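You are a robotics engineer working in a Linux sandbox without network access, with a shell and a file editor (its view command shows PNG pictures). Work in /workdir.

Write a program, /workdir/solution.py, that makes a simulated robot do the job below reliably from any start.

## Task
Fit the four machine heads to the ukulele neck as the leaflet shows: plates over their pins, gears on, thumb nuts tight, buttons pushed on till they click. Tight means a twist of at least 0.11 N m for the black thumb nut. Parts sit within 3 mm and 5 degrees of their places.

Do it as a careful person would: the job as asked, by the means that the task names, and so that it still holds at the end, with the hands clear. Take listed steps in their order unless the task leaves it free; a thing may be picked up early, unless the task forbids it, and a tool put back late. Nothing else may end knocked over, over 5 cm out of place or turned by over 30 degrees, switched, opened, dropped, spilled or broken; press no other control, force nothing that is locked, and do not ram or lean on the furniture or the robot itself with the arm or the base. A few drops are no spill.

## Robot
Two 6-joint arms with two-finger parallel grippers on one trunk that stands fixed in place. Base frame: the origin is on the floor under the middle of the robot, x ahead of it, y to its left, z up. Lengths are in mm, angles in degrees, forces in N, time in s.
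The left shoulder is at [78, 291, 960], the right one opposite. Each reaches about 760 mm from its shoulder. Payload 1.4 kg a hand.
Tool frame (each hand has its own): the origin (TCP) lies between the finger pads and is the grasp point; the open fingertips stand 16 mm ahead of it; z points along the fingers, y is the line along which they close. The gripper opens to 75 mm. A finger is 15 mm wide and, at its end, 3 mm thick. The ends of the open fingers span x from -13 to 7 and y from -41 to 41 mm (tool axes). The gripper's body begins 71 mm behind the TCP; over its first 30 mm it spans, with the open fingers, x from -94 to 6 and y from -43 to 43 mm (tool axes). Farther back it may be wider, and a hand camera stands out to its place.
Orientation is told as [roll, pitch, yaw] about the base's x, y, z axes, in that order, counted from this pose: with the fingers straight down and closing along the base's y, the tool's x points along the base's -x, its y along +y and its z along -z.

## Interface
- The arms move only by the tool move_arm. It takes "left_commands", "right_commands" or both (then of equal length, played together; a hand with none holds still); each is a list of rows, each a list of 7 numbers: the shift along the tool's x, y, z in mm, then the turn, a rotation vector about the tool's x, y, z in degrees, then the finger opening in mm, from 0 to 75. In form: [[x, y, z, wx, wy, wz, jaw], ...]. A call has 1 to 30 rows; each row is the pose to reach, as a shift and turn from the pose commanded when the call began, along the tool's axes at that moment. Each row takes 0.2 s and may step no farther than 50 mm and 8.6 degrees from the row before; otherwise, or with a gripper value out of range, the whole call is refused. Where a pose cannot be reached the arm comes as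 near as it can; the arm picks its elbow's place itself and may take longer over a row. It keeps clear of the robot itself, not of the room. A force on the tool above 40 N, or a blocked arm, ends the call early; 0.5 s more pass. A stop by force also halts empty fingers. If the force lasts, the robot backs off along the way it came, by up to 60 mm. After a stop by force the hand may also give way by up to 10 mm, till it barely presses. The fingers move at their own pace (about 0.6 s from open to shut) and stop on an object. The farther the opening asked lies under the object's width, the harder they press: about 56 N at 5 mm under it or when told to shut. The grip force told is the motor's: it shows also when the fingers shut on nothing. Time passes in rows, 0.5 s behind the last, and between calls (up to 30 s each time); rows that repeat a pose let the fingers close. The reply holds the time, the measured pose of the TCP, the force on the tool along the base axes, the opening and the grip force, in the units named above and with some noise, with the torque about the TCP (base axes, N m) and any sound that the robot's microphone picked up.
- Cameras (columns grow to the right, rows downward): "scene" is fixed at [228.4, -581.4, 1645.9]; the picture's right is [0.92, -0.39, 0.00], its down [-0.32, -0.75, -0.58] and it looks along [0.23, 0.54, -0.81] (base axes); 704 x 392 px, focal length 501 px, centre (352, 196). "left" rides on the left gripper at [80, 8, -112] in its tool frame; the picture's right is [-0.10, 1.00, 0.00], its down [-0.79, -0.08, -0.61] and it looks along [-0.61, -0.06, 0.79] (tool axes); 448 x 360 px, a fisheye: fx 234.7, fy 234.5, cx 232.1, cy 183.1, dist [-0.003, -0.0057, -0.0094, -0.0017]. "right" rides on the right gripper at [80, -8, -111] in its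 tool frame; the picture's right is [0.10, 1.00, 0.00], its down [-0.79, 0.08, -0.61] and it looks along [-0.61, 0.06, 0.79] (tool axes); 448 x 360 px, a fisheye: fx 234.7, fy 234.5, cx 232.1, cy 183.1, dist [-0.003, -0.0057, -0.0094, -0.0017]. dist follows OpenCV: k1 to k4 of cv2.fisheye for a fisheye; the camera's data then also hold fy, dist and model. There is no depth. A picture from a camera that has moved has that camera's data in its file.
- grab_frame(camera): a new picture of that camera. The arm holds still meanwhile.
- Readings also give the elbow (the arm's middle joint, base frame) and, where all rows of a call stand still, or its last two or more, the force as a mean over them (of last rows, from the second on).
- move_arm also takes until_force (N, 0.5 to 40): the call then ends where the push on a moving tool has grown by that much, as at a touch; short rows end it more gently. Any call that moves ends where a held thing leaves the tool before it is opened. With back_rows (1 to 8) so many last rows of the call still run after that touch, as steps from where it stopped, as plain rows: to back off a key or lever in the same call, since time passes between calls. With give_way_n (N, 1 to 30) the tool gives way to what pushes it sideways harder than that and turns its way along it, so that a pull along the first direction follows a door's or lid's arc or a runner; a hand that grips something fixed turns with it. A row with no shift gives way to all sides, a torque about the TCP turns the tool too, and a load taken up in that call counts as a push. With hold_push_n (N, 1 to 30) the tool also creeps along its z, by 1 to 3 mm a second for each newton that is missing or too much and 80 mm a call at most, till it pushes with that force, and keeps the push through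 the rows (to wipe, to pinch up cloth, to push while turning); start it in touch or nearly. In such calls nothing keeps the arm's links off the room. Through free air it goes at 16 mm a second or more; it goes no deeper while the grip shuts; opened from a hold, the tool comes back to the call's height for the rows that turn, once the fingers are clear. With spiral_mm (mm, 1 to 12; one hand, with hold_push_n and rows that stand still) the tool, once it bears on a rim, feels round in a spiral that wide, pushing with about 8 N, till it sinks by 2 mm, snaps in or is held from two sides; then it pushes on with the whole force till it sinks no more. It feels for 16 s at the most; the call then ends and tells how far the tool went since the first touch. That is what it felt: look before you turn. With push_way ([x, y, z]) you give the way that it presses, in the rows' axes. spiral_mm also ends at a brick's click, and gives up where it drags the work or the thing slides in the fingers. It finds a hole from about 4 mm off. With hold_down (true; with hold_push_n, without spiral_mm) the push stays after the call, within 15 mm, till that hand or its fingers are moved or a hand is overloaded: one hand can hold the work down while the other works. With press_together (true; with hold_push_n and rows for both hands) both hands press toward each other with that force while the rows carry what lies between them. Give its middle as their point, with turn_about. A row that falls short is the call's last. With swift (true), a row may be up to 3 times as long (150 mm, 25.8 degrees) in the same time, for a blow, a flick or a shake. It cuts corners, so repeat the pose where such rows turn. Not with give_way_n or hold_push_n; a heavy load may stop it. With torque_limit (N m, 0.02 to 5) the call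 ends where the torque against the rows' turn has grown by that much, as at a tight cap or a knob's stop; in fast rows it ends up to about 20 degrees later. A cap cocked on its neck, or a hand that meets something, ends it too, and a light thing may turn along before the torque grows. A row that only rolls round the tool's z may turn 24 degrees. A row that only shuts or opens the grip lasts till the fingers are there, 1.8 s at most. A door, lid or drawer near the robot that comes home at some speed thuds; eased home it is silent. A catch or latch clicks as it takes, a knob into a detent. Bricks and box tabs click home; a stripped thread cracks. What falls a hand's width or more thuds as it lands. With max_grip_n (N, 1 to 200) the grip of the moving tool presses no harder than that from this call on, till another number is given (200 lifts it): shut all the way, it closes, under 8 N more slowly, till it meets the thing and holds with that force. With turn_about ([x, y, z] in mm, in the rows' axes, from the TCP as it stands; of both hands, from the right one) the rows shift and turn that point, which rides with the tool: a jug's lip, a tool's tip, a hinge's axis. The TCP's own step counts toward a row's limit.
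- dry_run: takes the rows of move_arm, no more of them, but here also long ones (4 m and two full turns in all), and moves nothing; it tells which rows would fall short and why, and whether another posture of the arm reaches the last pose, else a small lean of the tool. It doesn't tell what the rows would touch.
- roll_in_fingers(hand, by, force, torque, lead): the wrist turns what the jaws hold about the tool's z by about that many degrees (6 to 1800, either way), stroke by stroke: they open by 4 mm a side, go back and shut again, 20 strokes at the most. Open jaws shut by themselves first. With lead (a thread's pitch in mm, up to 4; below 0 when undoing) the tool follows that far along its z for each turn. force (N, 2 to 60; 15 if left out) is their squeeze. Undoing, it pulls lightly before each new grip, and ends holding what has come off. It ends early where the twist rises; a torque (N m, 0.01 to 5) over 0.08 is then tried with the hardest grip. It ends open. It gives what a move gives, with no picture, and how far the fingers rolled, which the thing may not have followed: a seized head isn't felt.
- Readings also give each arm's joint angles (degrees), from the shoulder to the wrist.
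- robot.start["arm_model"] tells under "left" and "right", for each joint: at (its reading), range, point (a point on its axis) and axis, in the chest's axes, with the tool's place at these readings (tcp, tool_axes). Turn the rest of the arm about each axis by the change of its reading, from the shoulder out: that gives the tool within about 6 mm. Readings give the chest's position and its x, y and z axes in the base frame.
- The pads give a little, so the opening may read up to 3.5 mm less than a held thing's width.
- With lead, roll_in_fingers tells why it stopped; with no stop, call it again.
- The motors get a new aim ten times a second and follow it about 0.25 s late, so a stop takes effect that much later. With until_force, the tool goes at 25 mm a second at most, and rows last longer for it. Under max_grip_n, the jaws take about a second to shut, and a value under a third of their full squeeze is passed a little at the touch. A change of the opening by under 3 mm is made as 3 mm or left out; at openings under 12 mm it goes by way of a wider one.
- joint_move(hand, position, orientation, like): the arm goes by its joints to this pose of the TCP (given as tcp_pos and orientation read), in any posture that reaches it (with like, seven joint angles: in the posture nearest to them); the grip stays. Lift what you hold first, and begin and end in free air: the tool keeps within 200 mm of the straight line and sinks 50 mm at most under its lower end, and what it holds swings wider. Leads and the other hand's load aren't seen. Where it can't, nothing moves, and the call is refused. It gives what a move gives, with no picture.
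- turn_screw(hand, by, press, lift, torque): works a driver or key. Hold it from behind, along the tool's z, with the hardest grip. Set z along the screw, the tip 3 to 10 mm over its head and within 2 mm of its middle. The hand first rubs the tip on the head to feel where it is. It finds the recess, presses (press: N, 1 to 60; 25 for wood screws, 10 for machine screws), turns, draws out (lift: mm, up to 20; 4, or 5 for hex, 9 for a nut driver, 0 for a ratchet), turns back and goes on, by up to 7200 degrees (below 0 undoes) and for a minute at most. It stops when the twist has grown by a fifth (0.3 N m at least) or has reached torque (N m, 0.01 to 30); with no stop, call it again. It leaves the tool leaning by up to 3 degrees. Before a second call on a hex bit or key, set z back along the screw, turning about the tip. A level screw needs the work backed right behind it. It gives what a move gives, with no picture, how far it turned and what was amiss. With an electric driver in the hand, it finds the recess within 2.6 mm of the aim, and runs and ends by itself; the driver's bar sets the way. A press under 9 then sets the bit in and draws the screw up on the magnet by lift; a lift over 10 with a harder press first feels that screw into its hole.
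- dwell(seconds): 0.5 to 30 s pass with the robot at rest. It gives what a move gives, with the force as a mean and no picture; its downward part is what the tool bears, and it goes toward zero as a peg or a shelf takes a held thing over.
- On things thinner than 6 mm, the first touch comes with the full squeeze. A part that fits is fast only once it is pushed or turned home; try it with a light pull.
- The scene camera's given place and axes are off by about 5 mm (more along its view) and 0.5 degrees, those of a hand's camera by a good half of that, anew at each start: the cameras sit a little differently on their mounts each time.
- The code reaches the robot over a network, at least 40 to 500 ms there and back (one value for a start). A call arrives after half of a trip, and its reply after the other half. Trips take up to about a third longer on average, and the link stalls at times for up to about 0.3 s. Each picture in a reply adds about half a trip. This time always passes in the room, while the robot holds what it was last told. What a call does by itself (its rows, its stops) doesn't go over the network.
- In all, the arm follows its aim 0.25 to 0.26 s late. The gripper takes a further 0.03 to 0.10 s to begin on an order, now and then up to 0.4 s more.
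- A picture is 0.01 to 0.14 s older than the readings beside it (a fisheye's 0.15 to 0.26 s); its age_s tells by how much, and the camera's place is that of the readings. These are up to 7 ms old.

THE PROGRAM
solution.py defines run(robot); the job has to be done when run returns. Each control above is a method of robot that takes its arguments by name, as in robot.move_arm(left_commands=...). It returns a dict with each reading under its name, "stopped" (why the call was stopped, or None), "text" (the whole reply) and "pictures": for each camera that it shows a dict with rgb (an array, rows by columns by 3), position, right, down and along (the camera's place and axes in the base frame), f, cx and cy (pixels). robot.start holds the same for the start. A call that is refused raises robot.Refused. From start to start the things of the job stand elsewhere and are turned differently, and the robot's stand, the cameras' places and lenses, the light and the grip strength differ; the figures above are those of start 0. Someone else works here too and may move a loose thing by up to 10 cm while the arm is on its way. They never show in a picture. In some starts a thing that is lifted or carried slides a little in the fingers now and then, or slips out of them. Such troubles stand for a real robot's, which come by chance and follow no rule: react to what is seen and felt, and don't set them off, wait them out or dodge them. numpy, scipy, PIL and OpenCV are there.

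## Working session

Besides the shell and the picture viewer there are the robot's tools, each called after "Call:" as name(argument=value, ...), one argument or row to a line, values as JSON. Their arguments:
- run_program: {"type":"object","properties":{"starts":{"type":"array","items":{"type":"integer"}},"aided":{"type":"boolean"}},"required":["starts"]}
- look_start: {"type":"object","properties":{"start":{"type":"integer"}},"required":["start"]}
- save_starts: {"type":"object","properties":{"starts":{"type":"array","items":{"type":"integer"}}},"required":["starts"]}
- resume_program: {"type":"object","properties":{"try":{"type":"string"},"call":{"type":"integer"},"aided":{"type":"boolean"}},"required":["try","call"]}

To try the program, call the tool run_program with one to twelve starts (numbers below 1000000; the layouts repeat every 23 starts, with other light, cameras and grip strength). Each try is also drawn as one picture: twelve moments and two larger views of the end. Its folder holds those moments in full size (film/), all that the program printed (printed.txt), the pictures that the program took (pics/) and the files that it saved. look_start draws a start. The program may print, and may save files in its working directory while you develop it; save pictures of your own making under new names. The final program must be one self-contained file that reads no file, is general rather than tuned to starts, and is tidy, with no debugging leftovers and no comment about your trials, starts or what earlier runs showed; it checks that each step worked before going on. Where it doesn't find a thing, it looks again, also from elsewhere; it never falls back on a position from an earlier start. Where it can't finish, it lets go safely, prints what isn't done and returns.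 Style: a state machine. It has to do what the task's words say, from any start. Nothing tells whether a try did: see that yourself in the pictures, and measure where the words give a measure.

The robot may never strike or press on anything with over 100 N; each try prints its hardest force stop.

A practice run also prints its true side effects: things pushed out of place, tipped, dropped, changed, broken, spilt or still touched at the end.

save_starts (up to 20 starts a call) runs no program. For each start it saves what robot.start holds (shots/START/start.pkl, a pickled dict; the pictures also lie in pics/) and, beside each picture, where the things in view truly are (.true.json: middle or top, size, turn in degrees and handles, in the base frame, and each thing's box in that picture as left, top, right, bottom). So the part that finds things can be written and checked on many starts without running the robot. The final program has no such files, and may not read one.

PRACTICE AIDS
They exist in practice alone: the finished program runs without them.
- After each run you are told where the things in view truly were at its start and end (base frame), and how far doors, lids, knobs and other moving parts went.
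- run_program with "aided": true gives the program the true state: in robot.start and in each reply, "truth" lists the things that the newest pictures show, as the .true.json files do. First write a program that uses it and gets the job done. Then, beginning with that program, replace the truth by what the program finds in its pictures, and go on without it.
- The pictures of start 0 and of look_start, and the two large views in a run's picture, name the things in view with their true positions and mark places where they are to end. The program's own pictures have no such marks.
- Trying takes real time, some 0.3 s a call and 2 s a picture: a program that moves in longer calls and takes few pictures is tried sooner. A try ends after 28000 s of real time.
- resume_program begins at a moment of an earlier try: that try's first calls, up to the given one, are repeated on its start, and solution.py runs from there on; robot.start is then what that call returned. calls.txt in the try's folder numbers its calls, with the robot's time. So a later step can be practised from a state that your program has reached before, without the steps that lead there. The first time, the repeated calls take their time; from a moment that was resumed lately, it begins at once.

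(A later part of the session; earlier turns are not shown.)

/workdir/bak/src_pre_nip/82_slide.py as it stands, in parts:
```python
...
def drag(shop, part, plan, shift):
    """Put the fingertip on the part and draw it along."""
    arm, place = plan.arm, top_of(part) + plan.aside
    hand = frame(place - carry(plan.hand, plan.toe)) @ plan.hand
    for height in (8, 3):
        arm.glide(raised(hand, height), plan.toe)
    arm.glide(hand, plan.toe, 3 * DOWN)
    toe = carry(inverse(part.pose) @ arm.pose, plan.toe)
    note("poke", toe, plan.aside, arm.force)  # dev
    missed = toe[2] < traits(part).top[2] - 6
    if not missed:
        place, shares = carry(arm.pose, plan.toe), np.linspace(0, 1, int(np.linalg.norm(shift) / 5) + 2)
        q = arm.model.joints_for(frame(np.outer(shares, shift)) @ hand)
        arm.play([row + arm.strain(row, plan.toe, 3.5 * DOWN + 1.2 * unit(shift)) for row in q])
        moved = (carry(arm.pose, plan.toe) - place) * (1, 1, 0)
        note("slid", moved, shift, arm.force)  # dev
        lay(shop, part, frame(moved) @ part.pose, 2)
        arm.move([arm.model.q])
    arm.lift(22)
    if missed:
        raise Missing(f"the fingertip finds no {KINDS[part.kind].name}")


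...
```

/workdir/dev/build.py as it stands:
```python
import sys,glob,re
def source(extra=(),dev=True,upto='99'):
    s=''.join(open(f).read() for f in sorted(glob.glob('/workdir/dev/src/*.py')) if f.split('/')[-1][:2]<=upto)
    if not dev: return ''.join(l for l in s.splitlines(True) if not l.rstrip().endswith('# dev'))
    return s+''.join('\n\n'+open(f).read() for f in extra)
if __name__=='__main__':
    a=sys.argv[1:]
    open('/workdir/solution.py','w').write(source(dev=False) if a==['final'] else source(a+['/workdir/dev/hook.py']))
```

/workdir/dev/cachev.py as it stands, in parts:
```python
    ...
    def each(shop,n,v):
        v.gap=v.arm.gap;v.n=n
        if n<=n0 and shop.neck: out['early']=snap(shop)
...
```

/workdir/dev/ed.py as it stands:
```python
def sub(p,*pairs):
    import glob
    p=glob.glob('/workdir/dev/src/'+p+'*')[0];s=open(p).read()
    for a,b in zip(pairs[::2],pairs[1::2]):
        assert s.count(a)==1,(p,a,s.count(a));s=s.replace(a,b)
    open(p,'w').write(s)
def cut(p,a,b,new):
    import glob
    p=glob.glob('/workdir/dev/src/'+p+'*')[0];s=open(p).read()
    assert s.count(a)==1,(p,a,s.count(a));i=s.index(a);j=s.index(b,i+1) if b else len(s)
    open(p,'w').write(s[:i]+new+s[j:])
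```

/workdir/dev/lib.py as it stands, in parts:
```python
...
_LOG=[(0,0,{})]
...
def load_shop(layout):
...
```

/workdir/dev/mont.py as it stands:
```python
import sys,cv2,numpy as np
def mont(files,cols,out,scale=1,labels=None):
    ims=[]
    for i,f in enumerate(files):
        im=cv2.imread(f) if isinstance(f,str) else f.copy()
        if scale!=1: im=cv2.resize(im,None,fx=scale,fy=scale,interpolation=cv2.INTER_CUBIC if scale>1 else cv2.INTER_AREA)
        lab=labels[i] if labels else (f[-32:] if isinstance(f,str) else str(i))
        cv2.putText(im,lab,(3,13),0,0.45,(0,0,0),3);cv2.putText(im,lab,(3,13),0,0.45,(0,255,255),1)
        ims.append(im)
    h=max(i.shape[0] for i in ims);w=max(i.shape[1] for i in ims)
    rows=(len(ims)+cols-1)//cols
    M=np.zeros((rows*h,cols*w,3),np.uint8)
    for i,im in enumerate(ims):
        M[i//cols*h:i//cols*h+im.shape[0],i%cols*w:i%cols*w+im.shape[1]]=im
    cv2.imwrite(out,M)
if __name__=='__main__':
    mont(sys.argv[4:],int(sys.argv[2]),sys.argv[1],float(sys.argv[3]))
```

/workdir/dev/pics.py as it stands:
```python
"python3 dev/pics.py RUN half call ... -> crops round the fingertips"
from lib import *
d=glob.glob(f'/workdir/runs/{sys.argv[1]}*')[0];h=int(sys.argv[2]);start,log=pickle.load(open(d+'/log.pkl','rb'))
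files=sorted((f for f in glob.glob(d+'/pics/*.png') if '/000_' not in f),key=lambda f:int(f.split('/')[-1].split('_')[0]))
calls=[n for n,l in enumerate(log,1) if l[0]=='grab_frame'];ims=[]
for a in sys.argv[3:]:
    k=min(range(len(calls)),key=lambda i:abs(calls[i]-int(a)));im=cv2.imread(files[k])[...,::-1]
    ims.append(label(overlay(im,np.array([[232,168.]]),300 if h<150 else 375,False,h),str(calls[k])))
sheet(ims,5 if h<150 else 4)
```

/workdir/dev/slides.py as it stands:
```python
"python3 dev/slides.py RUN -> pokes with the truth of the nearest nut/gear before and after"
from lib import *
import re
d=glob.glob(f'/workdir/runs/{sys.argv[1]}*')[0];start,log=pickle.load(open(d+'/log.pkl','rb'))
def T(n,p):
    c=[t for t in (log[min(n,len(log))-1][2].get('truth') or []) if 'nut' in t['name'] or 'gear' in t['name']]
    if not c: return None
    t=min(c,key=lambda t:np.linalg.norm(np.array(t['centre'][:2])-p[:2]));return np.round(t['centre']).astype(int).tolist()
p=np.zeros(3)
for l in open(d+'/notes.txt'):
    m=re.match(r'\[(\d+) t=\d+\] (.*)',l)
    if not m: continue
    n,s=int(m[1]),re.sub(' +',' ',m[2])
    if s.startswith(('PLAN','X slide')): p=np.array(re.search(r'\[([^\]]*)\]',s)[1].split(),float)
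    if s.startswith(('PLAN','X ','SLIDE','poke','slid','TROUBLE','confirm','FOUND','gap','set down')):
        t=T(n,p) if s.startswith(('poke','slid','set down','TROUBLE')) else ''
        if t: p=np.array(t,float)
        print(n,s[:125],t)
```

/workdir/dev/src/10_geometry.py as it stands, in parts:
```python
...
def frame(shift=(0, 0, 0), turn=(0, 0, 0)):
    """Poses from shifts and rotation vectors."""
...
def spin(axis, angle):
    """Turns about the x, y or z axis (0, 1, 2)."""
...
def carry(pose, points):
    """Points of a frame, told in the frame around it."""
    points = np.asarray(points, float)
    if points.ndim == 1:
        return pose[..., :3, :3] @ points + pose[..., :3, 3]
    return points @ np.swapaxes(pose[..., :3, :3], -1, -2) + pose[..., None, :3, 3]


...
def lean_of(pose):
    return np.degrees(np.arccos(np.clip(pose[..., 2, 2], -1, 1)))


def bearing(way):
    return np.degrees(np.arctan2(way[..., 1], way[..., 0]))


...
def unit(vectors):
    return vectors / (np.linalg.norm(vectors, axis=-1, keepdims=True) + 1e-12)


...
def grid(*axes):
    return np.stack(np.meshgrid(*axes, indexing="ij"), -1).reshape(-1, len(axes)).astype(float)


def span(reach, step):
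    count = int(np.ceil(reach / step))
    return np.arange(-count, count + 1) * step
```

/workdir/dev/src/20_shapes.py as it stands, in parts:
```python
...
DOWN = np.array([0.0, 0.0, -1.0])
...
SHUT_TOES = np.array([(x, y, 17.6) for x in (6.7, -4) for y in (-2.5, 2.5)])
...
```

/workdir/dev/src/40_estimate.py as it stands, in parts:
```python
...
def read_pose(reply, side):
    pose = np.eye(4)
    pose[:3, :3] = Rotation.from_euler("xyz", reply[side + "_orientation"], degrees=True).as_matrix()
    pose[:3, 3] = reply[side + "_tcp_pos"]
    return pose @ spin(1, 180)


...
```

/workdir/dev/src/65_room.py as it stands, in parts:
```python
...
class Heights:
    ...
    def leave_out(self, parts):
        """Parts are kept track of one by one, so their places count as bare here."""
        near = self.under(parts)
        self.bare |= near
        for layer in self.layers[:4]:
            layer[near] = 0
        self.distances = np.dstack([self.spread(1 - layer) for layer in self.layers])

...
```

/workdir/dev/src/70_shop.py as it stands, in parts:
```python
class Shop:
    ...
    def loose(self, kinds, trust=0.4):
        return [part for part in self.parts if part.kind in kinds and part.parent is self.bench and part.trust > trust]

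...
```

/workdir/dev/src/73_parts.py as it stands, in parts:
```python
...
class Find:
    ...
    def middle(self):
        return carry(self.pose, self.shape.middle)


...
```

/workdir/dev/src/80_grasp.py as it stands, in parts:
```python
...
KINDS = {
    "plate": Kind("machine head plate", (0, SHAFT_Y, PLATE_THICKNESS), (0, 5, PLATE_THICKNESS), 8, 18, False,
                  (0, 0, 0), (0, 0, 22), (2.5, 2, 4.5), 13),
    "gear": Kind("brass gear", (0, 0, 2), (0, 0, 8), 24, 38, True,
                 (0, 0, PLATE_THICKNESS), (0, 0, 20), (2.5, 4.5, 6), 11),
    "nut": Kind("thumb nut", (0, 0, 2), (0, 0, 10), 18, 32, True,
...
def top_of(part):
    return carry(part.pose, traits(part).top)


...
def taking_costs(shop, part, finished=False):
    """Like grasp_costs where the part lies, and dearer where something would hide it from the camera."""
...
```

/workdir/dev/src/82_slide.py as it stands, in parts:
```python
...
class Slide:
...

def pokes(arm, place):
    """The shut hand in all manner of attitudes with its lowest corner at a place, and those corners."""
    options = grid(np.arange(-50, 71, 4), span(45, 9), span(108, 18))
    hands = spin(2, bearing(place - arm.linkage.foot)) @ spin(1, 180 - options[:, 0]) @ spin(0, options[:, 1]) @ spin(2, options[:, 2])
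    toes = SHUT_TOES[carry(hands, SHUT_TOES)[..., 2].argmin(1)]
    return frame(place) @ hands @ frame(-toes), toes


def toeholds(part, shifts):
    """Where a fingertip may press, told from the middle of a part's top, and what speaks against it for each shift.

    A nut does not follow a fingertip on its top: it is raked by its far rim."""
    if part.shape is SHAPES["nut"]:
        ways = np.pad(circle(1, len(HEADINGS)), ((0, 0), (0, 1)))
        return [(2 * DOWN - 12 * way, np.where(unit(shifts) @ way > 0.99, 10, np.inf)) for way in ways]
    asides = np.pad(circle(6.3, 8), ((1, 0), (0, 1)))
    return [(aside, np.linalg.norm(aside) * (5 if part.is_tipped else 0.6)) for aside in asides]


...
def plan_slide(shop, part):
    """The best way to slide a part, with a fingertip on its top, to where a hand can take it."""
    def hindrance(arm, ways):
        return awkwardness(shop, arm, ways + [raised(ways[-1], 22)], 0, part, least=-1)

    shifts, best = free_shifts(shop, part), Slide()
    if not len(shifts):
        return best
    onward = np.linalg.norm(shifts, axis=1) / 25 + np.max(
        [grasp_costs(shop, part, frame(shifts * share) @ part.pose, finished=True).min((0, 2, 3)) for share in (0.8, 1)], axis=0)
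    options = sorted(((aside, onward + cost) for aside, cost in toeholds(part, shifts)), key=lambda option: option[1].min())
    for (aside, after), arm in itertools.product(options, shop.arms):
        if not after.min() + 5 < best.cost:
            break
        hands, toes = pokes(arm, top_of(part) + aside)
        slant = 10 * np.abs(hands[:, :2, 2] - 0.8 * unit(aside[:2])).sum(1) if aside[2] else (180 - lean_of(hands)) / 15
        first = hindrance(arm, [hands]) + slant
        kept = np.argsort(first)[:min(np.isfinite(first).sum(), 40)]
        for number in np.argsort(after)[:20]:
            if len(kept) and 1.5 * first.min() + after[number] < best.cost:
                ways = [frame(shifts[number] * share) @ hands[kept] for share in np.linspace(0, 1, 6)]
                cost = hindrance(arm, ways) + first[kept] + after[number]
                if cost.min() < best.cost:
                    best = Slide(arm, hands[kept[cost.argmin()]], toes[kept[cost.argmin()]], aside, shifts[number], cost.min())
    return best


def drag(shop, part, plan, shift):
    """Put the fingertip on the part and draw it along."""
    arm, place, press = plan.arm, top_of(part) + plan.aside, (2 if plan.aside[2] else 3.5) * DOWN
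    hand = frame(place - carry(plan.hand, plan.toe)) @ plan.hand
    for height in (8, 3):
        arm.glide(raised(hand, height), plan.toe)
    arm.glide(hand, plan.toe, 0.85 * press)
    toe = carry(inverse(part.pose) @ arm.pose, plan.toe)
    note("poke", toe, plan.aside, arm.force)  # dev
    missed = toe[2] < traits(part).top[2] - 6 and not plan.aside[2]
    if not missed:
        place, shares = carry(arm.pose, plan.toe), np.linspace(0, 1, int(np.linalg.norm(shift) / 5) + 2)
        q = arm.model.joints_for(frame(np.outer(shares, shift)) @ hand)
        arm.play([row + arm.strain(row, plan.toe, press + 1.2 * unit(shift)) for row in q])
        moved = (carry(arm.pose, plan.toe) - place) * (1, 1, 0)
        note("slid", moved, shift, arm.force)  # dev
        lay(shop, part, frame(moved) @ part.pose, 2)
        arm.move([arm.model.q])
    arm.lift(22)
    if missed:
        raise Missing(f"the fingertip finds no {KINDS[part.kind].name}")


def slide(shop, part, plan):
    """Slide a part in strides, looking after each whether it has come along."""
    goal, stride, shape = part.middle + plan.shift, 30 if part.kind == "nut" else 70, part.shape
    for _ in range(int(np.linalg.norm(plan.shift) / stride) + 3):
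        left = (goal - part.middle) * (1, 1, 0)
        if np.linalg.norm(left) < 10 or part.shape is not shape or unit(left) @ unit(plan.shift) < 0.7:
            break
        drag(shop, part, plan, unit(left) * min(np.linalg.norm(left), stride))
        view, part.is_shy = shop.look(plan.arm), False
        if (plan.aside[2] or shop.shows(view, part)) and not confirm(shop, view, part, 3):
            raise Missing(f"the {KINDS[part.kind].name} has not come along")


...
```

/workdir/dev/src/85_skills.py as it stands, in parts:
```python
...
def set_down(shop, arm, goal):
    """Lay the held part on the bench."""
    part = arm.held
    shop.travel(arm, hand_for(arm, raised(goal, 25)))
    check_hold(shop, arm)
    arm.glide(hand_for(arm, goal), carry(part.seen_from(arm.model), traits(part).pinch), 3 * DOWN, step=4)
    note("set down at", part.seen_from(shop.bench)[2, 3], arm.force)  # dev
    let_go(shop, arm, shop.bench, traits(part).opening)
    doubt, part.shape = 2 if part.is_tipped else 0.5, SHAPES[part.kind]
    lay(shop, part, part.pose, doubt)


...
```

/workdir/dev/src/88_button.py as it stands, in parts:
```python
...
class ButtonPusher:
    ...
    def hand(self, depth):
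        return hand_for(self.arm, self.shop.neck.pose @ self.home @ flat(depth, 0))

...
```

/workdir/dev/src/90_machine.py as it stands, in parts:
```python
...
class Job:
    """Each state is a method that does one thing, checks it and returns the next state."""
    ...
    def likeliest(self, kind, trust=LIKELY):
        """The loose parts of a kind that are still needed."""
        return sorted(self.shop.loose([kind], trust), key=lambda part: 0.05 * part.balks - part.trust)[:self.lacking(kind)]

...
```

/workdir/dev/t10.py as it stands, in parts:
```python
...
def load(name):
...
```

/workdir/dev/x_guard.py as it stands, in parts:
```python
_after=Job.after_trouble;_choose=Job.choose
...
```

```bash
cd /workdir && cat > /tmp/a.py <<'EOF'
import sys;sys.path.insert(0,'/workdir/dev')
from lib import *
start,log=pickle.load(open('runs/031_start43/log.pkl','rb'))
for n in (366,367,374,375,382,383,417,418):
    p=read_pose(log[n-1][2],'left');print(n,p[:3,3],'z',p[:3,2],'x',p[:3,0],(carry(p,SHUT_TOES)[:,2]-carry(p,SHUT_TOES)[:,2].min()).round(1),np.round(log[n-1][2]['left_joint angles']))
EOF
python3 /tmp/a.py; python3 dev/pics.py 031_start43 70 363 370 378 414 421
```

```text
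366 [753.5  99.9 771.9] z [ 0.59 -0.52 -0.62] x [ 0.66  0.75 -0.  ] [0.  3.9 0.  3.9] [  14.   86.    0.   30.   16.   69. -108.]
367 [679.7 119.9 764.7] z [ 0.58 -0.52 -0.63] x [ 0.66  0.75 -0.01] [0.  3.9 0.1 4. ] [  14.   64.    0.   78.   -9.   69. -107.]
374 [737.4 107.3 772.2] z [ 0.59 -0.52 -0.62] x [ 0.66  0.75 -0.  ] [0.  3.9 0.  3.9] [  14.   77.    0.   48.    6.   69. -108.]
375 [681.  119.6 764.6] z [ 0.58 -0.51 -0.63] x [ 0.66  0.75 -0.01] [0.  3.9 0.1 4. ] [  14.   64.    0.   77.   -9.   69. -107.]
382 [730.4 109.6 772.4] z [ 0.58 -0.52 -0.63] x [ 0.66  0.75 -0.01] [0.  3.9 0.1 4. ] [  14.   75.    0.   52.    5.   69. -108.]
383 [681.2 120.5 764.7] z [ 0.58 -0.51 -0.63] x [ 0.66  0.75 -0.01] [0.  3.9 0.1 4. ] [  14.   64.    0.   77.   -9.   69. -107.]
417 [733.6  97.6 771.5] z [ 0.53 -0.65 -0.54] x [ 0.59  0.74 -0.32] [0.  3.9 3.4 7.3] [ 13.  79.   0.  45.   5.  59. -91.]
418 [682.4 108.3 770.7] z [ 0.53 -0.66 -0.53] x [ 0.59  0.74 -0.32] [0.  3.9 3.4 7.3] [ 13.  65.   0.  75. -12.  58. -91.]
```

View /workdir/out/m.png

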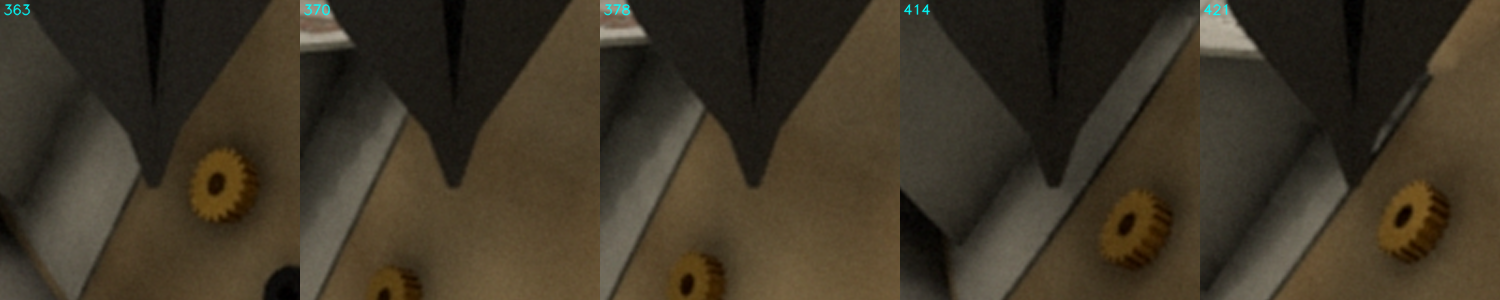

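```bash
cd /workdir && cat > /tmp/e3.py <<'EOF'
import sys;sys.path.insert(0,'/workdir/dev')
from ed import *
cut('82','def pokes','def toeholds','''def pokes(arm, part, aside):
    """The shut hand in all manner of attitudes with its lowest point on a part, those points, and what speaks against each.

    A gear is drawn by a corner that dips into its hole, a nut by a level edge that hooks over its rim."""
    place, options = top_of(part) + aside, grid(np.arange(-50, 71, 4), span(45, 9), span(108, 18))
    hands = spin(2, bearing(place - arm.linkage.foot)) @ spin(1, 180 - options[:, 0]) @ spin(0, options[:, 1]) @ spin(2, options[:, 2])
    heights = carry(hands, SHUT_TOES)[..., 2]
    heights -= heights.min(1, keepdims=True)
    toes, sharpness = np.exp(-heights) @ SHUT_TOES / np.exp(-heights).sum(1, keepdims=True), np.sort(heights)[:, 1]
    if aside[2]:
        taste = 10 * np.linalg.norm(hands[:, :2, 2] - 0.75 * unit(aside[:2]), axis=1) + sharpness
    else:
        taste = (180 - lean_of(hands)) / 15 + 3 * np.maximum(3 - sharpness, 0) * (part.kind == "gear")
    return frame(place) @ hands @ frame(-toes), toes, taste


''')
cut('82','''        hands, toes = pokes(''','''        kept = ''','''        hands, toes, taste = pokes(arm, part, aside)
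        first = hindrance(arm, [hands]) + taste
''')
sub('82','''1.5 * first.min() + after''','''first.min() + 2 + after''',
'''    arm, place, press = plan.arm, top_of(part) + plan.aside, (2 if plan.aside[2] else 3.5) * DOWN
''','''    arm, place = plan.arm, top_of(part) + plan.aside
''','0.85 * press','3 * DOWN','press + 1.2 * unit(shift))','3.5 * DOWN + 1.2 * unit(shift))',
'30 if part.kind == "nut" else 70','20 if part.kind == "nut" else 70')
EOF
python3 /tmp/e3.py && cat > dev/x_cramp.py <<'EOF'
_choose=Job.choose;_after=Job.after_trouble
def after_trouble(self,state):
    self.n=getattr(self,'n',0)+1
    return self.report if self.n>4 else _after(self,state)
def choose(self):
    shop=self.shop
    if _LOG[-1][2].get('t',0)>900: return self.finish
    if self.pushes_left: return self.make_room
    parts=[(taking_costs(shop,p).min(),p) for k in ('gear','nut') for p in self.likeliest(k) if p.balks<5]
    parts=[(min(c,50)+(p.kind=='nut')*-1,p) for c,p in parts if c>15]
    if not parts: return self.finish
    self.part=min(parts,key=lambda a:a[0])[1];self.aside=True;self.step=self.steps[self.part.kind,0]
    return self.approach
Job.choose=choose;Job.after_trouble=after_trouble
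EOF
cat > /tmp/b.py <<'EOF'
import sys;sys.path.insert(0,'/workdir/dev')
from lib import *
for L in map(int,sys.argv[1:]):
  shop=load_shop(L);shop.heights.leave_out(shop.loose(KINDS,.6))
  for k in ('gear','nut'):
    for p in sorted(shop.loose([k]),key=lambda p:-p.trust)[:4]:
      if taking_costs(shop,p).min()>25:
        t=time.time();s=plan_slide(shop,p)
        print(L,k,p.middle.round(),round(s.cost,1),s.shift,s.aside,s.toe,None if s.hand is None else (s.arm.side,s.hand[:3,2],s.hand[:3,0]),f'{time.time()-t:.0f}s')
EOF
python3 /tmp/b.py 20 9 & python3 /tmp/b.py 5 21 12 > /tmp/a.txt; wait; cat /tmp/a.txt
```

```text
20 gear [744.  86. 746.] 20.9 [-67.61  18.12   0.  ] [0. 0. 0.] [ 6.65  2.34 17.6 ] ('left', array([ 0.81, -0.25, -0.53]), array([-0.54, -0.68, -0.5 ])) 9s
20 gear [595.  36. 746.] 14.6 [ 0. 50.  0.] [0. 0. 0.] [ 6.23  2.31 17.6 ] ('left', array([ 0.29, -0.65, -0.7 ]), array([-0.95, -0.11, -0.29])) 3s
20 nut [763. 132. 747.] 32.7 [-70.   0.   0.] [12. -0. -2.] [-2.06 -2.39 17.6 ] ('left', array([ 0.7 , -0.33, -0.63]), array([0.52, 0.84, 0.14])) 7s
9 gear [747. 177. 738.] 24.4 [-43.3 -25.    0. ] [0. 0. 0.] [ 6.68  2.13 17.6 ] ('left', array([ 0.77,  0.18, -0.61]), array([-0.32, -0.72, -0.61])) 11s
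5 nut [551. 244. 737.] 24.0 [-15.   -25.98   0.  ] [ 6.   10.39 -2.  ] [ 6.7   1.54 17.6 ] ('left', array([ 0.42,  0.67, -0.61]), array([ 0.01, -0.68, -0.74])) 7s
5 nut [609. -59. 737.] 36.2 [  -0. -130.    0.] [ 0. 12. -2.] [ 6.23 -2.31 17.6 ] ('right', array([ 0.31,  0.64, -0.7 ]), array([-0.95,  0.14, -0.29])) 3s
21 gear [ 588. -121.  742.] 24.5 [ 18.12 -67.61   0.  ] [ 4.45 -4.45  0.  ] [ 6.46 -2.17 17.6 ] ('right', array([ 0.28,  0.57, -0.77]), array([-0.94, -0.02, -0.35])) 10s
12 nut [539. -72. 740.] 32.1 [  -0. -100.    0.] [ 0. 12. -2.] [ 6.68 -0.09 17.6 ] ('right', array([-0.14,  0.59, -0.8 ]), array([ 0.16, -0.78, -0.6 ])) 12s
```

```bash
cd /workdir && python3 - <<'EOF'
import sys;sys.path.insert(0,'/workdir/dev')
from ed import *
sub('82','> 0.99, 10, np.inf','> 0.99, 20, np.inf')
EOF
python3 dev/build.py dev/x_cramp.py
```

```text
(no output)
```

Call:
run_program(
  starts=[66,89,74,97],
  aided=true,
)

```text
start 66: the program ran to its end; ended at 678 s after 188 calls; force stops 0; side effects: none; picture: runs/032_start66/film.png
truly, at the start (base frame, mm): machine head middle [384.0, -126.0, 746.0], turned -86.0 degrees; brass gear middle [390.0, 188.0, 744.0], turned -108.0 degrees; machine head middle [478.0, -191.0, 746.0], turned -94.0 degrees; brass gear middle [758.0, 90.0, 744.0], turned -164.0 degrees; machine head middle [365.0, -240.0, 746.0], turned -86.0 degrees; brass gear middle [649.0, 90.0, 744.0], turned 59.0 degrees; machine head middle [398.0, -333.0, 746.0], turned -64.0 degrees; brass gear middle [605.0, 42.0, 744.0], turned -174.0 degrees; black thumb nut middle [561.0, 81.0, 745.0], turned -10.0 degrees; tuning button middle [494.0, 121.0, 744.0], turned -108.0 degrees; black thumb nut middle [326.0,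 64.0, 745.0], turned -3.0 degrees; tuning button middle [484.0, 57.0, 744.0], turned -124.0 degrees; black thumb nut middle [413.0, -187.0, 745.0], turned -139.0 degrees; tuning button middle [422.0, 15.0, 744.0], turned -71.0 degrees; black thumb nut middle [775.0, 136.0, 745.0], turned 170.0 degrees; tuning button middle [483.0, -77.0, 744.0], turned -70.0 degrees
truly, at the end (base frame, mm): machine head middle [384.0, -126.0, 746.0], turned -86.0 degrees; brass gear middle [390.0, 188.0, 744.0], turned -108.0 degrees; machine head middle [478.0, -191.0, 746.0], turned -94.0 degrees; brass gear middle [693.0, 92.0, 744.0], turned -164.0 degrees; machine head middle [365.0, -240.0, 746.0], turned -86.0 degrees; brass gear middle [649.0, 90.0, 744.0], turned 59.0 degrees; machine head middle [398.0, -333.0, 746.0], turned -64.0 degrees; brass gear middle [605.0, 88.0, 744.0], turned -177.0 degrees; black thumb nut middle [561.0, 81.0, 745.0], turned -10.0 degrees; tuning button middle [494.0, 121.0, 744.0], turned -108.0 degrees; black thumb nut middle [326.0, 64.0, 745.0], turned -3.0 degrees; tuning button middle [484.0, 57.0, 744.0], turned -124.0 degrees; black thumb nut middle [413.0, -187.0, 745.0], turned -139.0 degrees; tuning button middle [422.0, 15.0, 744.0], turned -71.0 degrees; black thumb nut middle [684.0, 140.0, 745.0], turned 155.0 degrees; tuning button middle [483.0, -77.0, 744.0], turned -70.0 degrees
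Not done: machine head plate 1, machine head plate 2, machine head plate 3, machine head plate 4, brass gear 1, brass gear 2, brass gear 3, brass gear 4, thumb nut 1, thumb nut 2, thumb nut 3, thumb nut 4, tuning button 1, tuning button 2, tuning button 3, tuning button 4
cpu 192

start 89: the program ran to its end; ended at 594 s after 172 calls; force stops 0; side effects: none; picture: runs/032_start89/film.png
truly, at the start (base frame, mm): machine head middle [384.0, -126.0, 746.0], turned -86.0 degrees; brass gear middle [390.0, 188.0, 744.0], turned -108.0 degrees; machine head middle [478.0, -191.0, 746.0], turned -94.0 degrees; brass gear middle [758.0, 90.0, 744.0], turned -164.0 degrees; machine head middle [365.0, -240.0, 746.0], turned -86.0 degrees; brass gear middle [649.0, 90.0, 744.0], turned 59.0 degrees; machine head middle [398.0, -333.0, 746.0], turned -64.0 degrees; brass gear middle [605.0, 42.0, 744.0], turned -174.0 degrees; black thumb nut middle [561.0, 81.0, 745.0], turned -10.0 degrees; tuning button middle [494.0, 121.0, 744.0], turned -108.0 degrees; black thumb nut middle [326.0, 64.0, 745.0], turned -3.0 degrees; tuning button middle [484.0, 57.0, 744.0], turned -124.0 degrees; black thumb nut middle [413.0, -187.0, 745.0], turned -139.0 degrees; tuning button middle [422.0, 15.0, 744.0], turned -71.0 degrees; black thumb nut middle [775.0, 136.0, 745.0], turned 170.0 degrees; tuning button middle [483.0, -77.0, 744.0], turned -70.0 degrees
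truly, at the end (base frame, mm): machine head middle [384.0, -126.0, 746.0], turned -86.0 degrees; brass gear middle [390.0, 188.0, 744.0], turned -108.0 degrees; machine head middle [478.0, -191.0, 746.0], turned -94.0 degrees; brass gear middle [695.0, 105.0, 744.0], turned -163.0 degrees; machine head middle [365.0, -240.0, 746.0], turned -86.0 degrees; brass gear middle [649.0, 90.0, 744.0], turned 59.0 degrees; machine head middle [398.0, -333.0, 746.0], turned -64.0 degrees; brass gear middle [592.0, 85.0, 744.0], turned -175.0 degrees; black thumb nut middle [561.0, 81.0, 745.0], turned -10.0 degrees; tuning button middle [494.0, 121.0, 744.0], turned -108.0 degrees; black thumb nut middle [326.0, 64.0, 745.0], turned -3.0 degrees; tuning button middle [484.0, 57.0, 744.0], turned -124.0 degrees; black thumb nut middle [413.0, -187.0, 745.0], turned -139.0 degrees; tuning button middle [422.0, 15.0, 744.0], turned -71.0 degrees; black thumb nut middle [699.0, 155.0, 745.0], turned 165.0 degrees; tuning button middle [483.0, -77.0, 744.0], turned -70.0 degrees
slide_out: the thumb nut has not come along
Not done: machine head plate 1, machine head plate 2, machine head plate 3, machine head plate 4, brass gear 1, brass gear 2, brass gear 3, brass gear 4, thumb nut 1, thumb nut 2, thumb nut 3, thumb nut 4, tuning button 1, tuning button 2, tuning button 3, tuning button 4
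cpu 174

start 74: the program ran to its end; ended at 363 s after 105 calls; force stops 0; side effects: none; picture: runs/032_start74/film.png
truly, at the start (base frame, mm): machine head middle [402.0, -129.0, 746.0], turned -80.0 degrees; brass gear middle [442.0, 82.0, 744.0], turned 167.0 degrees; machine head middle [412.0, -198.0, 746.0], turned -98.0 degrees; brass gear middle [542.0, 181.0, 744.0], turned 44.0 degrees; machine head middle [470.0, -276.0, 746.0], turned -74.0 degrees; brass gear middle [323.0, -77.0, 744.0], turned -177.0 degrees; machine head middle [362.0, -348.0, 746.0], turned -106.0 degrees; brass gear middle [345.0, -219.0, 744.0], turned 4.0 degrees; black thumb nut middle [558.0, 242.0, 745.0], turned -59.0 degrees; tuning button middle [411.0, 130.0, 744.0], turned -89.0 degrees; black thumb nut middle [469.0, 130.0, 745.0], turned 45.0 degrees; tuning button middle [443.0, 16.0, 744.0], turned -102.0 degrees; black thumb nut middle [613.0, -60.0, 745.0], turned -105.0 degrees; tuning button middle [342.0, 9.0, 744.0], turned -117.0 degrees; black thumb nut middle [608.0, 138.0, 745.0], turned 107.0 degrees; tuning button middle [407.0, -53.0, 744.0], turned -89.0 degrees
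truly, at the end (base frame, mm): machine head middle [402.0, -129.0, 746.0], turned -80.0 degrees; brass gear middle [442.0, 82.0, 744.0], turned 167.0 degrees; machine head middle [412.0, -198.0, 746.0], turned -98.0 degrees; brass gear middle [542.0, 181.0, 744.0], turned 44.0 degrees; machine head middle [470.0, -276.0, 746.0], turned -74.0 degrees; brass gear middle [323.0, -77.0, 744.0], turned -177.0 degrees; machine head middle [362.0, -348.0, 746.0], turned -106.0 degrees; brass gear middle [345.0, -219.0, 744.0], turned 4.0 degrees; black thumb nut middle [441.0, 180.0, 745.0], turned -100.0 degrees; tuning button middle [411.0, 130.0, 744.0], turned -89.0 degrees; black thumb nut middle [469.0, 130.0, 745.0], turned 45.0 degrees; tuning button middle [443.0, 16.0, 744.0], turned -102.0 degrees; black thumb nut middle [452.0, -77.0, 745.0], turned -98.0 degrees; tuning button middle [342.0, 9.0, 744.0], turned -117.0 degrees; black thumb nut middle [608.0, 138.0, 745.0], turned 107.0 degrees; tuning button middle [407.0, -53.0, 744.0], turned -89.0 degrees
Not done: machine head plate 1, machine head plate 2, machine head plate 3, machine head plate 4, brass gear 1, brass gear 2, brass gear 3, brass gear 4, thumb nut 1, thumb nut 2, thumb nut 3, thumb nut 4, tuning button 1, tuning button 2, tuning button 3, tuning button 4
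cpu 153

start 97: the program ran to its end; ended at 406 s after 110 calls; force stops 0; side effects: none; picture: runs/032_start97/film.png
truly, at the start (base frame, mm): machine head middle [402.0, -129.0, 746.0], turned -80.0 degrees; brass gear middle [442.0, 82.0, 744.0], turned 167.0 degrees; machine head middle [412.0, -198.0, 746.0], turned -98.0 degrees; brass gear middle [542.0, 181.0, 744.0], turned 44.0 degrees; machine head middle [470.0, -276.0, 746.0], turned -74.0 degrees; brass gear middle [323.0, -77.0, 744.0], turned -177.0 degrees; machine head middle [362.0, -348.0, 746.0], turned -106.0 degrees; brass gear middle [345.0, -219.0, 744.0], turned 4.0 degrees; black thumb nut middle [558.0, 242.0, 745.0], turned -59.0 degrees; tuning button middle [411.0, 130.0, 744.0], turned -89.0 degrees; black thumb nut middle [469.0, 130.0, 745.0], turned 45.0 degrees; tuning button middle [443.0, 16.0, 744.0], turned -102.0 degrees; black thumb nut middle [613.0, -60.0, 745.0], turned -105.0 degrees; tuning button middle [342.0, 9.0, 744.0], turned -117.0 degrees; black thumb nut middle [608.0, 138.0, 745.0], turned 107.0 degrees; tuning button middle [407.0, -53.0, 744.0], turned -89.0 degrees
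truly, at the end (base frame, mm): machine head middle [402.0, -129.0, 746.0], turned -80.0 degrees; brass gear middle [442.0, 82.0, 744.0], turned 167.0 degrees; machine head middle [412.0, -198.0, 746.0], turned -98.0 degrees; brass gear middle [542.0, 181.0, 744.0], turned 44.0 degrees; machine head middle [470.0, -276.0, 746.0], turned -74.0 degrees; brass gear middle [323.0, -77.0, 744.0], turned -177.0 degrees; machine head middle [362.0, -348.0, 746.0], turned -106.0 degrees; brass gear middle [345.0, -219.0, 744.0], turned 4.0 degrees; black thumb nut middle [558.0, 242.0, 745.0], turned -59.0 degrees; tuning button middle [411.0, 130.0, 744.0], turned -89.0 degrees; black thumb nut middle [469.0, 130.0, 745.0], turned 45.0 degrees; tuning button middle [443.0, 16.0, 744.0], turned -102.0 degrees; black thumb nut middle [451.0, -82.0, 745.0], turned -113.0 degrees; tuning button middle [342.0, 9.0, 744.0], turned -117.0 degrees; black thumb nut middle [608.0, 138.0, 745.0], turned 107.0 degrees; tuning button middle [407.0, -53.0, 744.0], turned -89.0 degrees
pick: the fingers do not get round the thumb nut
Not done: machine head plate 1, machine head plate 2, machine head plate 3, machine head plate 4, brass gear 1, brass gear 2, brass gear 3, brass gear 4, thumb nut 1, thumb nut 2, thumb nut 3, thumb nut 4, tuning button 1, tuning button 2, tuning button 3, tuning button 4
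cpu 146
```

```bash
cd /workdir; for s in 66 89 74 97; do echo == $s; python3 dev/slides.py 032_start$s | grep -v "^[0-9]* confirm" | cut -c1-150; done; grep -E "pick off|touch" runs/032_start97/notes.txt runs/032_start74/notes.txt
```

```text
== 66
75 FOUND 
83 FOUND 
102 FOUND ('plate', 0.75, 466.0, -193.0) ('plate', 0.74, 382.0, -334.0) ('plate', 0.73, 370.0, -125.0) ('plate', 0.69, 350.0, -24 
116 FOUND ('plate', 0.81, 372.0, -127.0) ('plate', 0.78, 352.0, -243.0) ('plate', 0.75, 384.0, -335.0) ('plate', 0.75, 466.0, -19 
116 PLAN nut aside [764.69 133.4 749.82] left 0.0 -30.0 True inf inf [512.37 -7.81 804.61] 0 0 
116 SLIDE 43.53 [-100. 0. 0.] [12. -0. -2.] 
122 poke [12.75 0.17 6.03] [12. -0. -2.] [ 1. -0.5 4.6] [777, 136, 745]
123 slid [-43.94 5.7 -0. ] [-20. 0. 0.] [ 2.6 -1. 0.8] [774, 136, 745]
129 poke [11.22 0.94 5.96] [12. -0. -2.] [1.4 0.8 3.2] [767, 137, 746]
130 slid [-18.45 -1.4 0. ] [-19.98 -0.86 0. ] [ 2.5 -0.2 1.8] [759, 138, 745]
136 poke [10.57 0.02 5.82] [12. -0. -2.] [-0.6 0.1 1.8] [756, 139, 745]
137 slid [-17.06 -0.47 0. ] [-19.98 -0.92 0. ] [ 3.6 -1. 2.8] [741, 142, 745]
143 poke [11.67 0.99 7.06] [12. -0. -2.] [-1. -0.2 2.4] [739, 142, 745]
144 slid [-16.31 -1.03 0. ] [-19.87 -2.28 0. ] [ 2.6 -0.6 3.5] [723, 143, 745]
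150 poke [12.09 0.69 7.82] [12. -0. -2.] [ 1. -0.2 2.5] [722, 143, 745]
151 slid [-17.42 -2.39 0. ] [-19.67 -3.6 0. ] [2.5 0.2 3.5] [706, 144, 745]
157 poke [12.22 0.54 8.03] [12. -0. -2.] [-0.2 -0.7 3.1] [705, 144, 745]
158 slid [-16.29 -3.91 0. ] [-19.08 -6. 0. ] [ 1.6 -0.4 3.2] [690, 143, 745]
164 poke [11.87 0.47 8.61] [12. -0. -2.] [-0.5 -0.2 3.1] [690, 143, 745]
165 slid [-6.05 -5.85 -0. ] [-8.5 -6.15 0. ] [0.9 0.6 4.5] [684, 140, 745]
168 PLAN gear aside [747.34 87.95 746.85] left 0.0 -30.0 True inf inf [507.88 -7.84 794.69] 0 0 
168 SLIDE 24.07 [-70. 0. 0.] [0. 0. 0.] 
173 poke [-0.68 1.27 5.25] [0. 0. 0.] [0.2 0.9 3.5] [756, 91, 744]
174 slid [-68.06 0.74 0. ] [-70. 0. 0.] [2.8 0.8 3.9] [693, 91, 744]
177 PLAN gear aside [593.77 41.19 746.68] left 30.0 26.0 False 30.8 30.8 nip -10.0 1.5 
177 SLIDE 14.5 [ 0. 50. 0.] [0. 0. 0.] 
183 poke [-2.92 2.01 4.2 ] [0. 0. 0.] [ 0.9 -0.8 2.6] [605, 43, 744]
184 slid [ 1.73 47.88 -0. ] [ 0. 50. 0.] [ 1.7 -1.8 3.6] [605, 87, 744]
== 89
73 FOUND ('nut', 1.0, 401.0, -190.0) ('nut', 1.0, 553.0, 77.0) 
82 FOUND ('nut', 1.0, 399.0, -190.0) ('nut', 0.98, 552.0, 78.0) 
101 FOUND ('nut', 1.0, 763.0, 129.0) ('nut', 0.96, 550.0, 77.0) ('nut', 0.86, 402.0, -193.0) ('nut', 0.84, 315.0, 62.0) ('nut', 0 
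101 PLAN nut aside [762.58 128.91 749.27] left 0.0 -30.0 True inf inf [513.38 -9.16 804.06] 0 0 
101 SLIDE 42.42 [-70. 0. 0.] [12. -0. -2.] 
108 poke [10.43 -0.38 5.16] [12. -0. -2.] [-4.1 1.2 5.1] [776, 136, 745]
109 slid [-34.64 5.33 -0. ] [-20. 0. 0.] [ 3.8 -0.7 2.5] [776, 135, 745]
112 TROUBLE the thumb nut has not come along [764, 136, 745]
121 FOUND ('nut', 1.0, 752.0, 132.0) 
121 PLAN nut aside [751.75 132.42 749.25] left 0.0 -30.0 True inf inf [510.9 -9.89 804.06] 0 0 
121 SLIDE 37.93 [-67.61 18.12 0. ] [11.59 -3.11 -2. ] 
127 poke [11.34 -2.85 6.67] [11.59 -3.11 -2. ] [1.5 0.4 3. ] [762, 136, 746]
128 slid [-18.23 3.94 0. ] [-19.32 5.18 0. ] [ 4.5 -1.3 2.7] [747, 141, 745]
134 poke [10.91 -3.22 7.57] [11.59 -3.11 -2. ] [-0.1 -0.8 3.8] [746, 142, 745]
135 slid [-17.42 5.47 0. ] [-19.24 5.46 0. ] [ 1.5 -1.2 3.1] [729, 147, 745]
141 poke [11.53 -3.06 7.77] [11.59 -3.11 -2. ] [0.7 0.4 2.9] [728, 148, 745]
142 slid [-18.48 4.75 0. ] [-19.4 4.85 0. ] [ 3.1 -0.5 3.7] [710, 153, 745]
148 poke [11.61 -3.96 7.77] [11.59 -3.11 -2. ] [ 1.1 -1.1 3.4] [710, 153, 745]
149 slid [-11.89 1.81 0. ] [-13.45 1.91 0. ] [ 3.1 -0.7 2.9] [699, 155, 745]
152 PLAN gear aside [751. 81.58 747.12] left 0.0 -30.0 True inf inf [510.16 -9.28 794.94] 0 0 
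152 SLIDE 24.65 [-67.61 18.12 0. ] [0. 0. 0.] 
158 poke [-1.09 0.03 4.85] [0. 0. 0.] [1.1 0.4 3.7] [759, 91, 744]
159 slid [-66.7 18.03 0. ] [-67.61 18.12 0. ] [ 3.2 -0.5 2.2] [695, 105, 744]
162 PLAN gear aside [594.45 39.35 746.49] left 30.0 26.0 False 30.65 30.65 nip -10.0 1.5 
162 SLIDE 14.0 [-12.94 48.3 0. ] [0. 0. 0.] 
167 poke [-2.55 1.71 4.06] [0. 0. 0.] [ 1.3 -0.8 2.1] [605, 42, 744]
168 slid [-11.98 45.75 -0. ] [-12.94 48.3 0. ] [ 0.1 -1.4 2.5] [592, 85, 744]
== 74
56 PLAN nut aside [551.84 245.69 740.1 ] left 352.5 48.0 False 19.59 19.59 nip 5.0 -1.5 
65 gap 16.5 52.3 
71 set down at -0.52 [0.1 0. 3.4] [542, 181, 744]
73 PLAN nut aside [610.73 -59.96 738.82] right 7.5 26.0 False 32.42 32.42 nip 10.0 0.0 
73 SLIDE 44.16 [ -0. -130. 0.] [ 0. 12. -2.] 
89 FOUND ('nut', 0.94, 608.0, -56.0) 
89 PLAN nut aside [608.33 -56.42 740.71] right 7.5 26.0 False 34.16 34.16 nip 10.0 0.0 
89 SLIDE 48.12 [ -0. -130. 0.] [ 0. 12. -2.] 
97 gap 15.5 55.0 
102 set down at 0.57 [-0.7 0.2 2.3] [451, -76, 746]
== 97
56 PLAN nut aside [607.31 -56.83 742.01] right 7.5 26.0 False 34.11 34.11 nip 10.0 0.0 
56 SLIDE 49.68 [ -0. -130. 0.] [ 0. 12. -2.] 
72 FOUND ('nut', 0.93, 607.0, -60.0) 
72 PLAN nut aside [607.45 -59.6 741.01] right 7.5 26.0 False 35.55 35.55 nip 10.0 0.0 
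72 SLIDE 48.37 [ -0. -130. 0.] [ 0. 12. -2.] 
79 TROUBLE the fingers do not get round the thumb nut [613, -60, 745]
94 FOUND ('nut', 0.95, 609.0, -57.0) 
94 PLAN nut aside [608.59 -57.17 743.59] right 7.5 26.0 False 33.03 33.03 nip 10.0 0.0 
94 SLIDE 46.29 [ -0. -130. 0.] [ 0. 12. -2.] 
102 gap 15.6 55.0 
107 set down at 0.9 [-0.2 -0.9 3.9] [451, -82, 746]
runs/032_start97/notes.txt:[78 t=291] touch -0.69
runs/032_start97/notes.txt:[79 t=295] pick off [-4.57 -0.2  -0.09 -0.15 -1.03  0.14]
runs/032_start97/notes.txt:[100 t=376] touch -1.03
runs/032_start97/notes.txt:[101 t=380] pick off [-2.89 -0.12  0.63 -0.12 -0.81  0.13]
runs/032_start74/notes.txt:[63 t=210] touch 0.27
runs/032_start74/notes.txt:[64 t=214] pick off [ 1.07 -0.79  0.23  0.15  0.09  0.12]
runs/032_start74/notes.txt:[95 t=335] touch -0.91
runs/032_start74/notes.txt:[96 t=339] pick off [-3.13  0.09 -0.61 -0.05 -0.55 -0.02]
```

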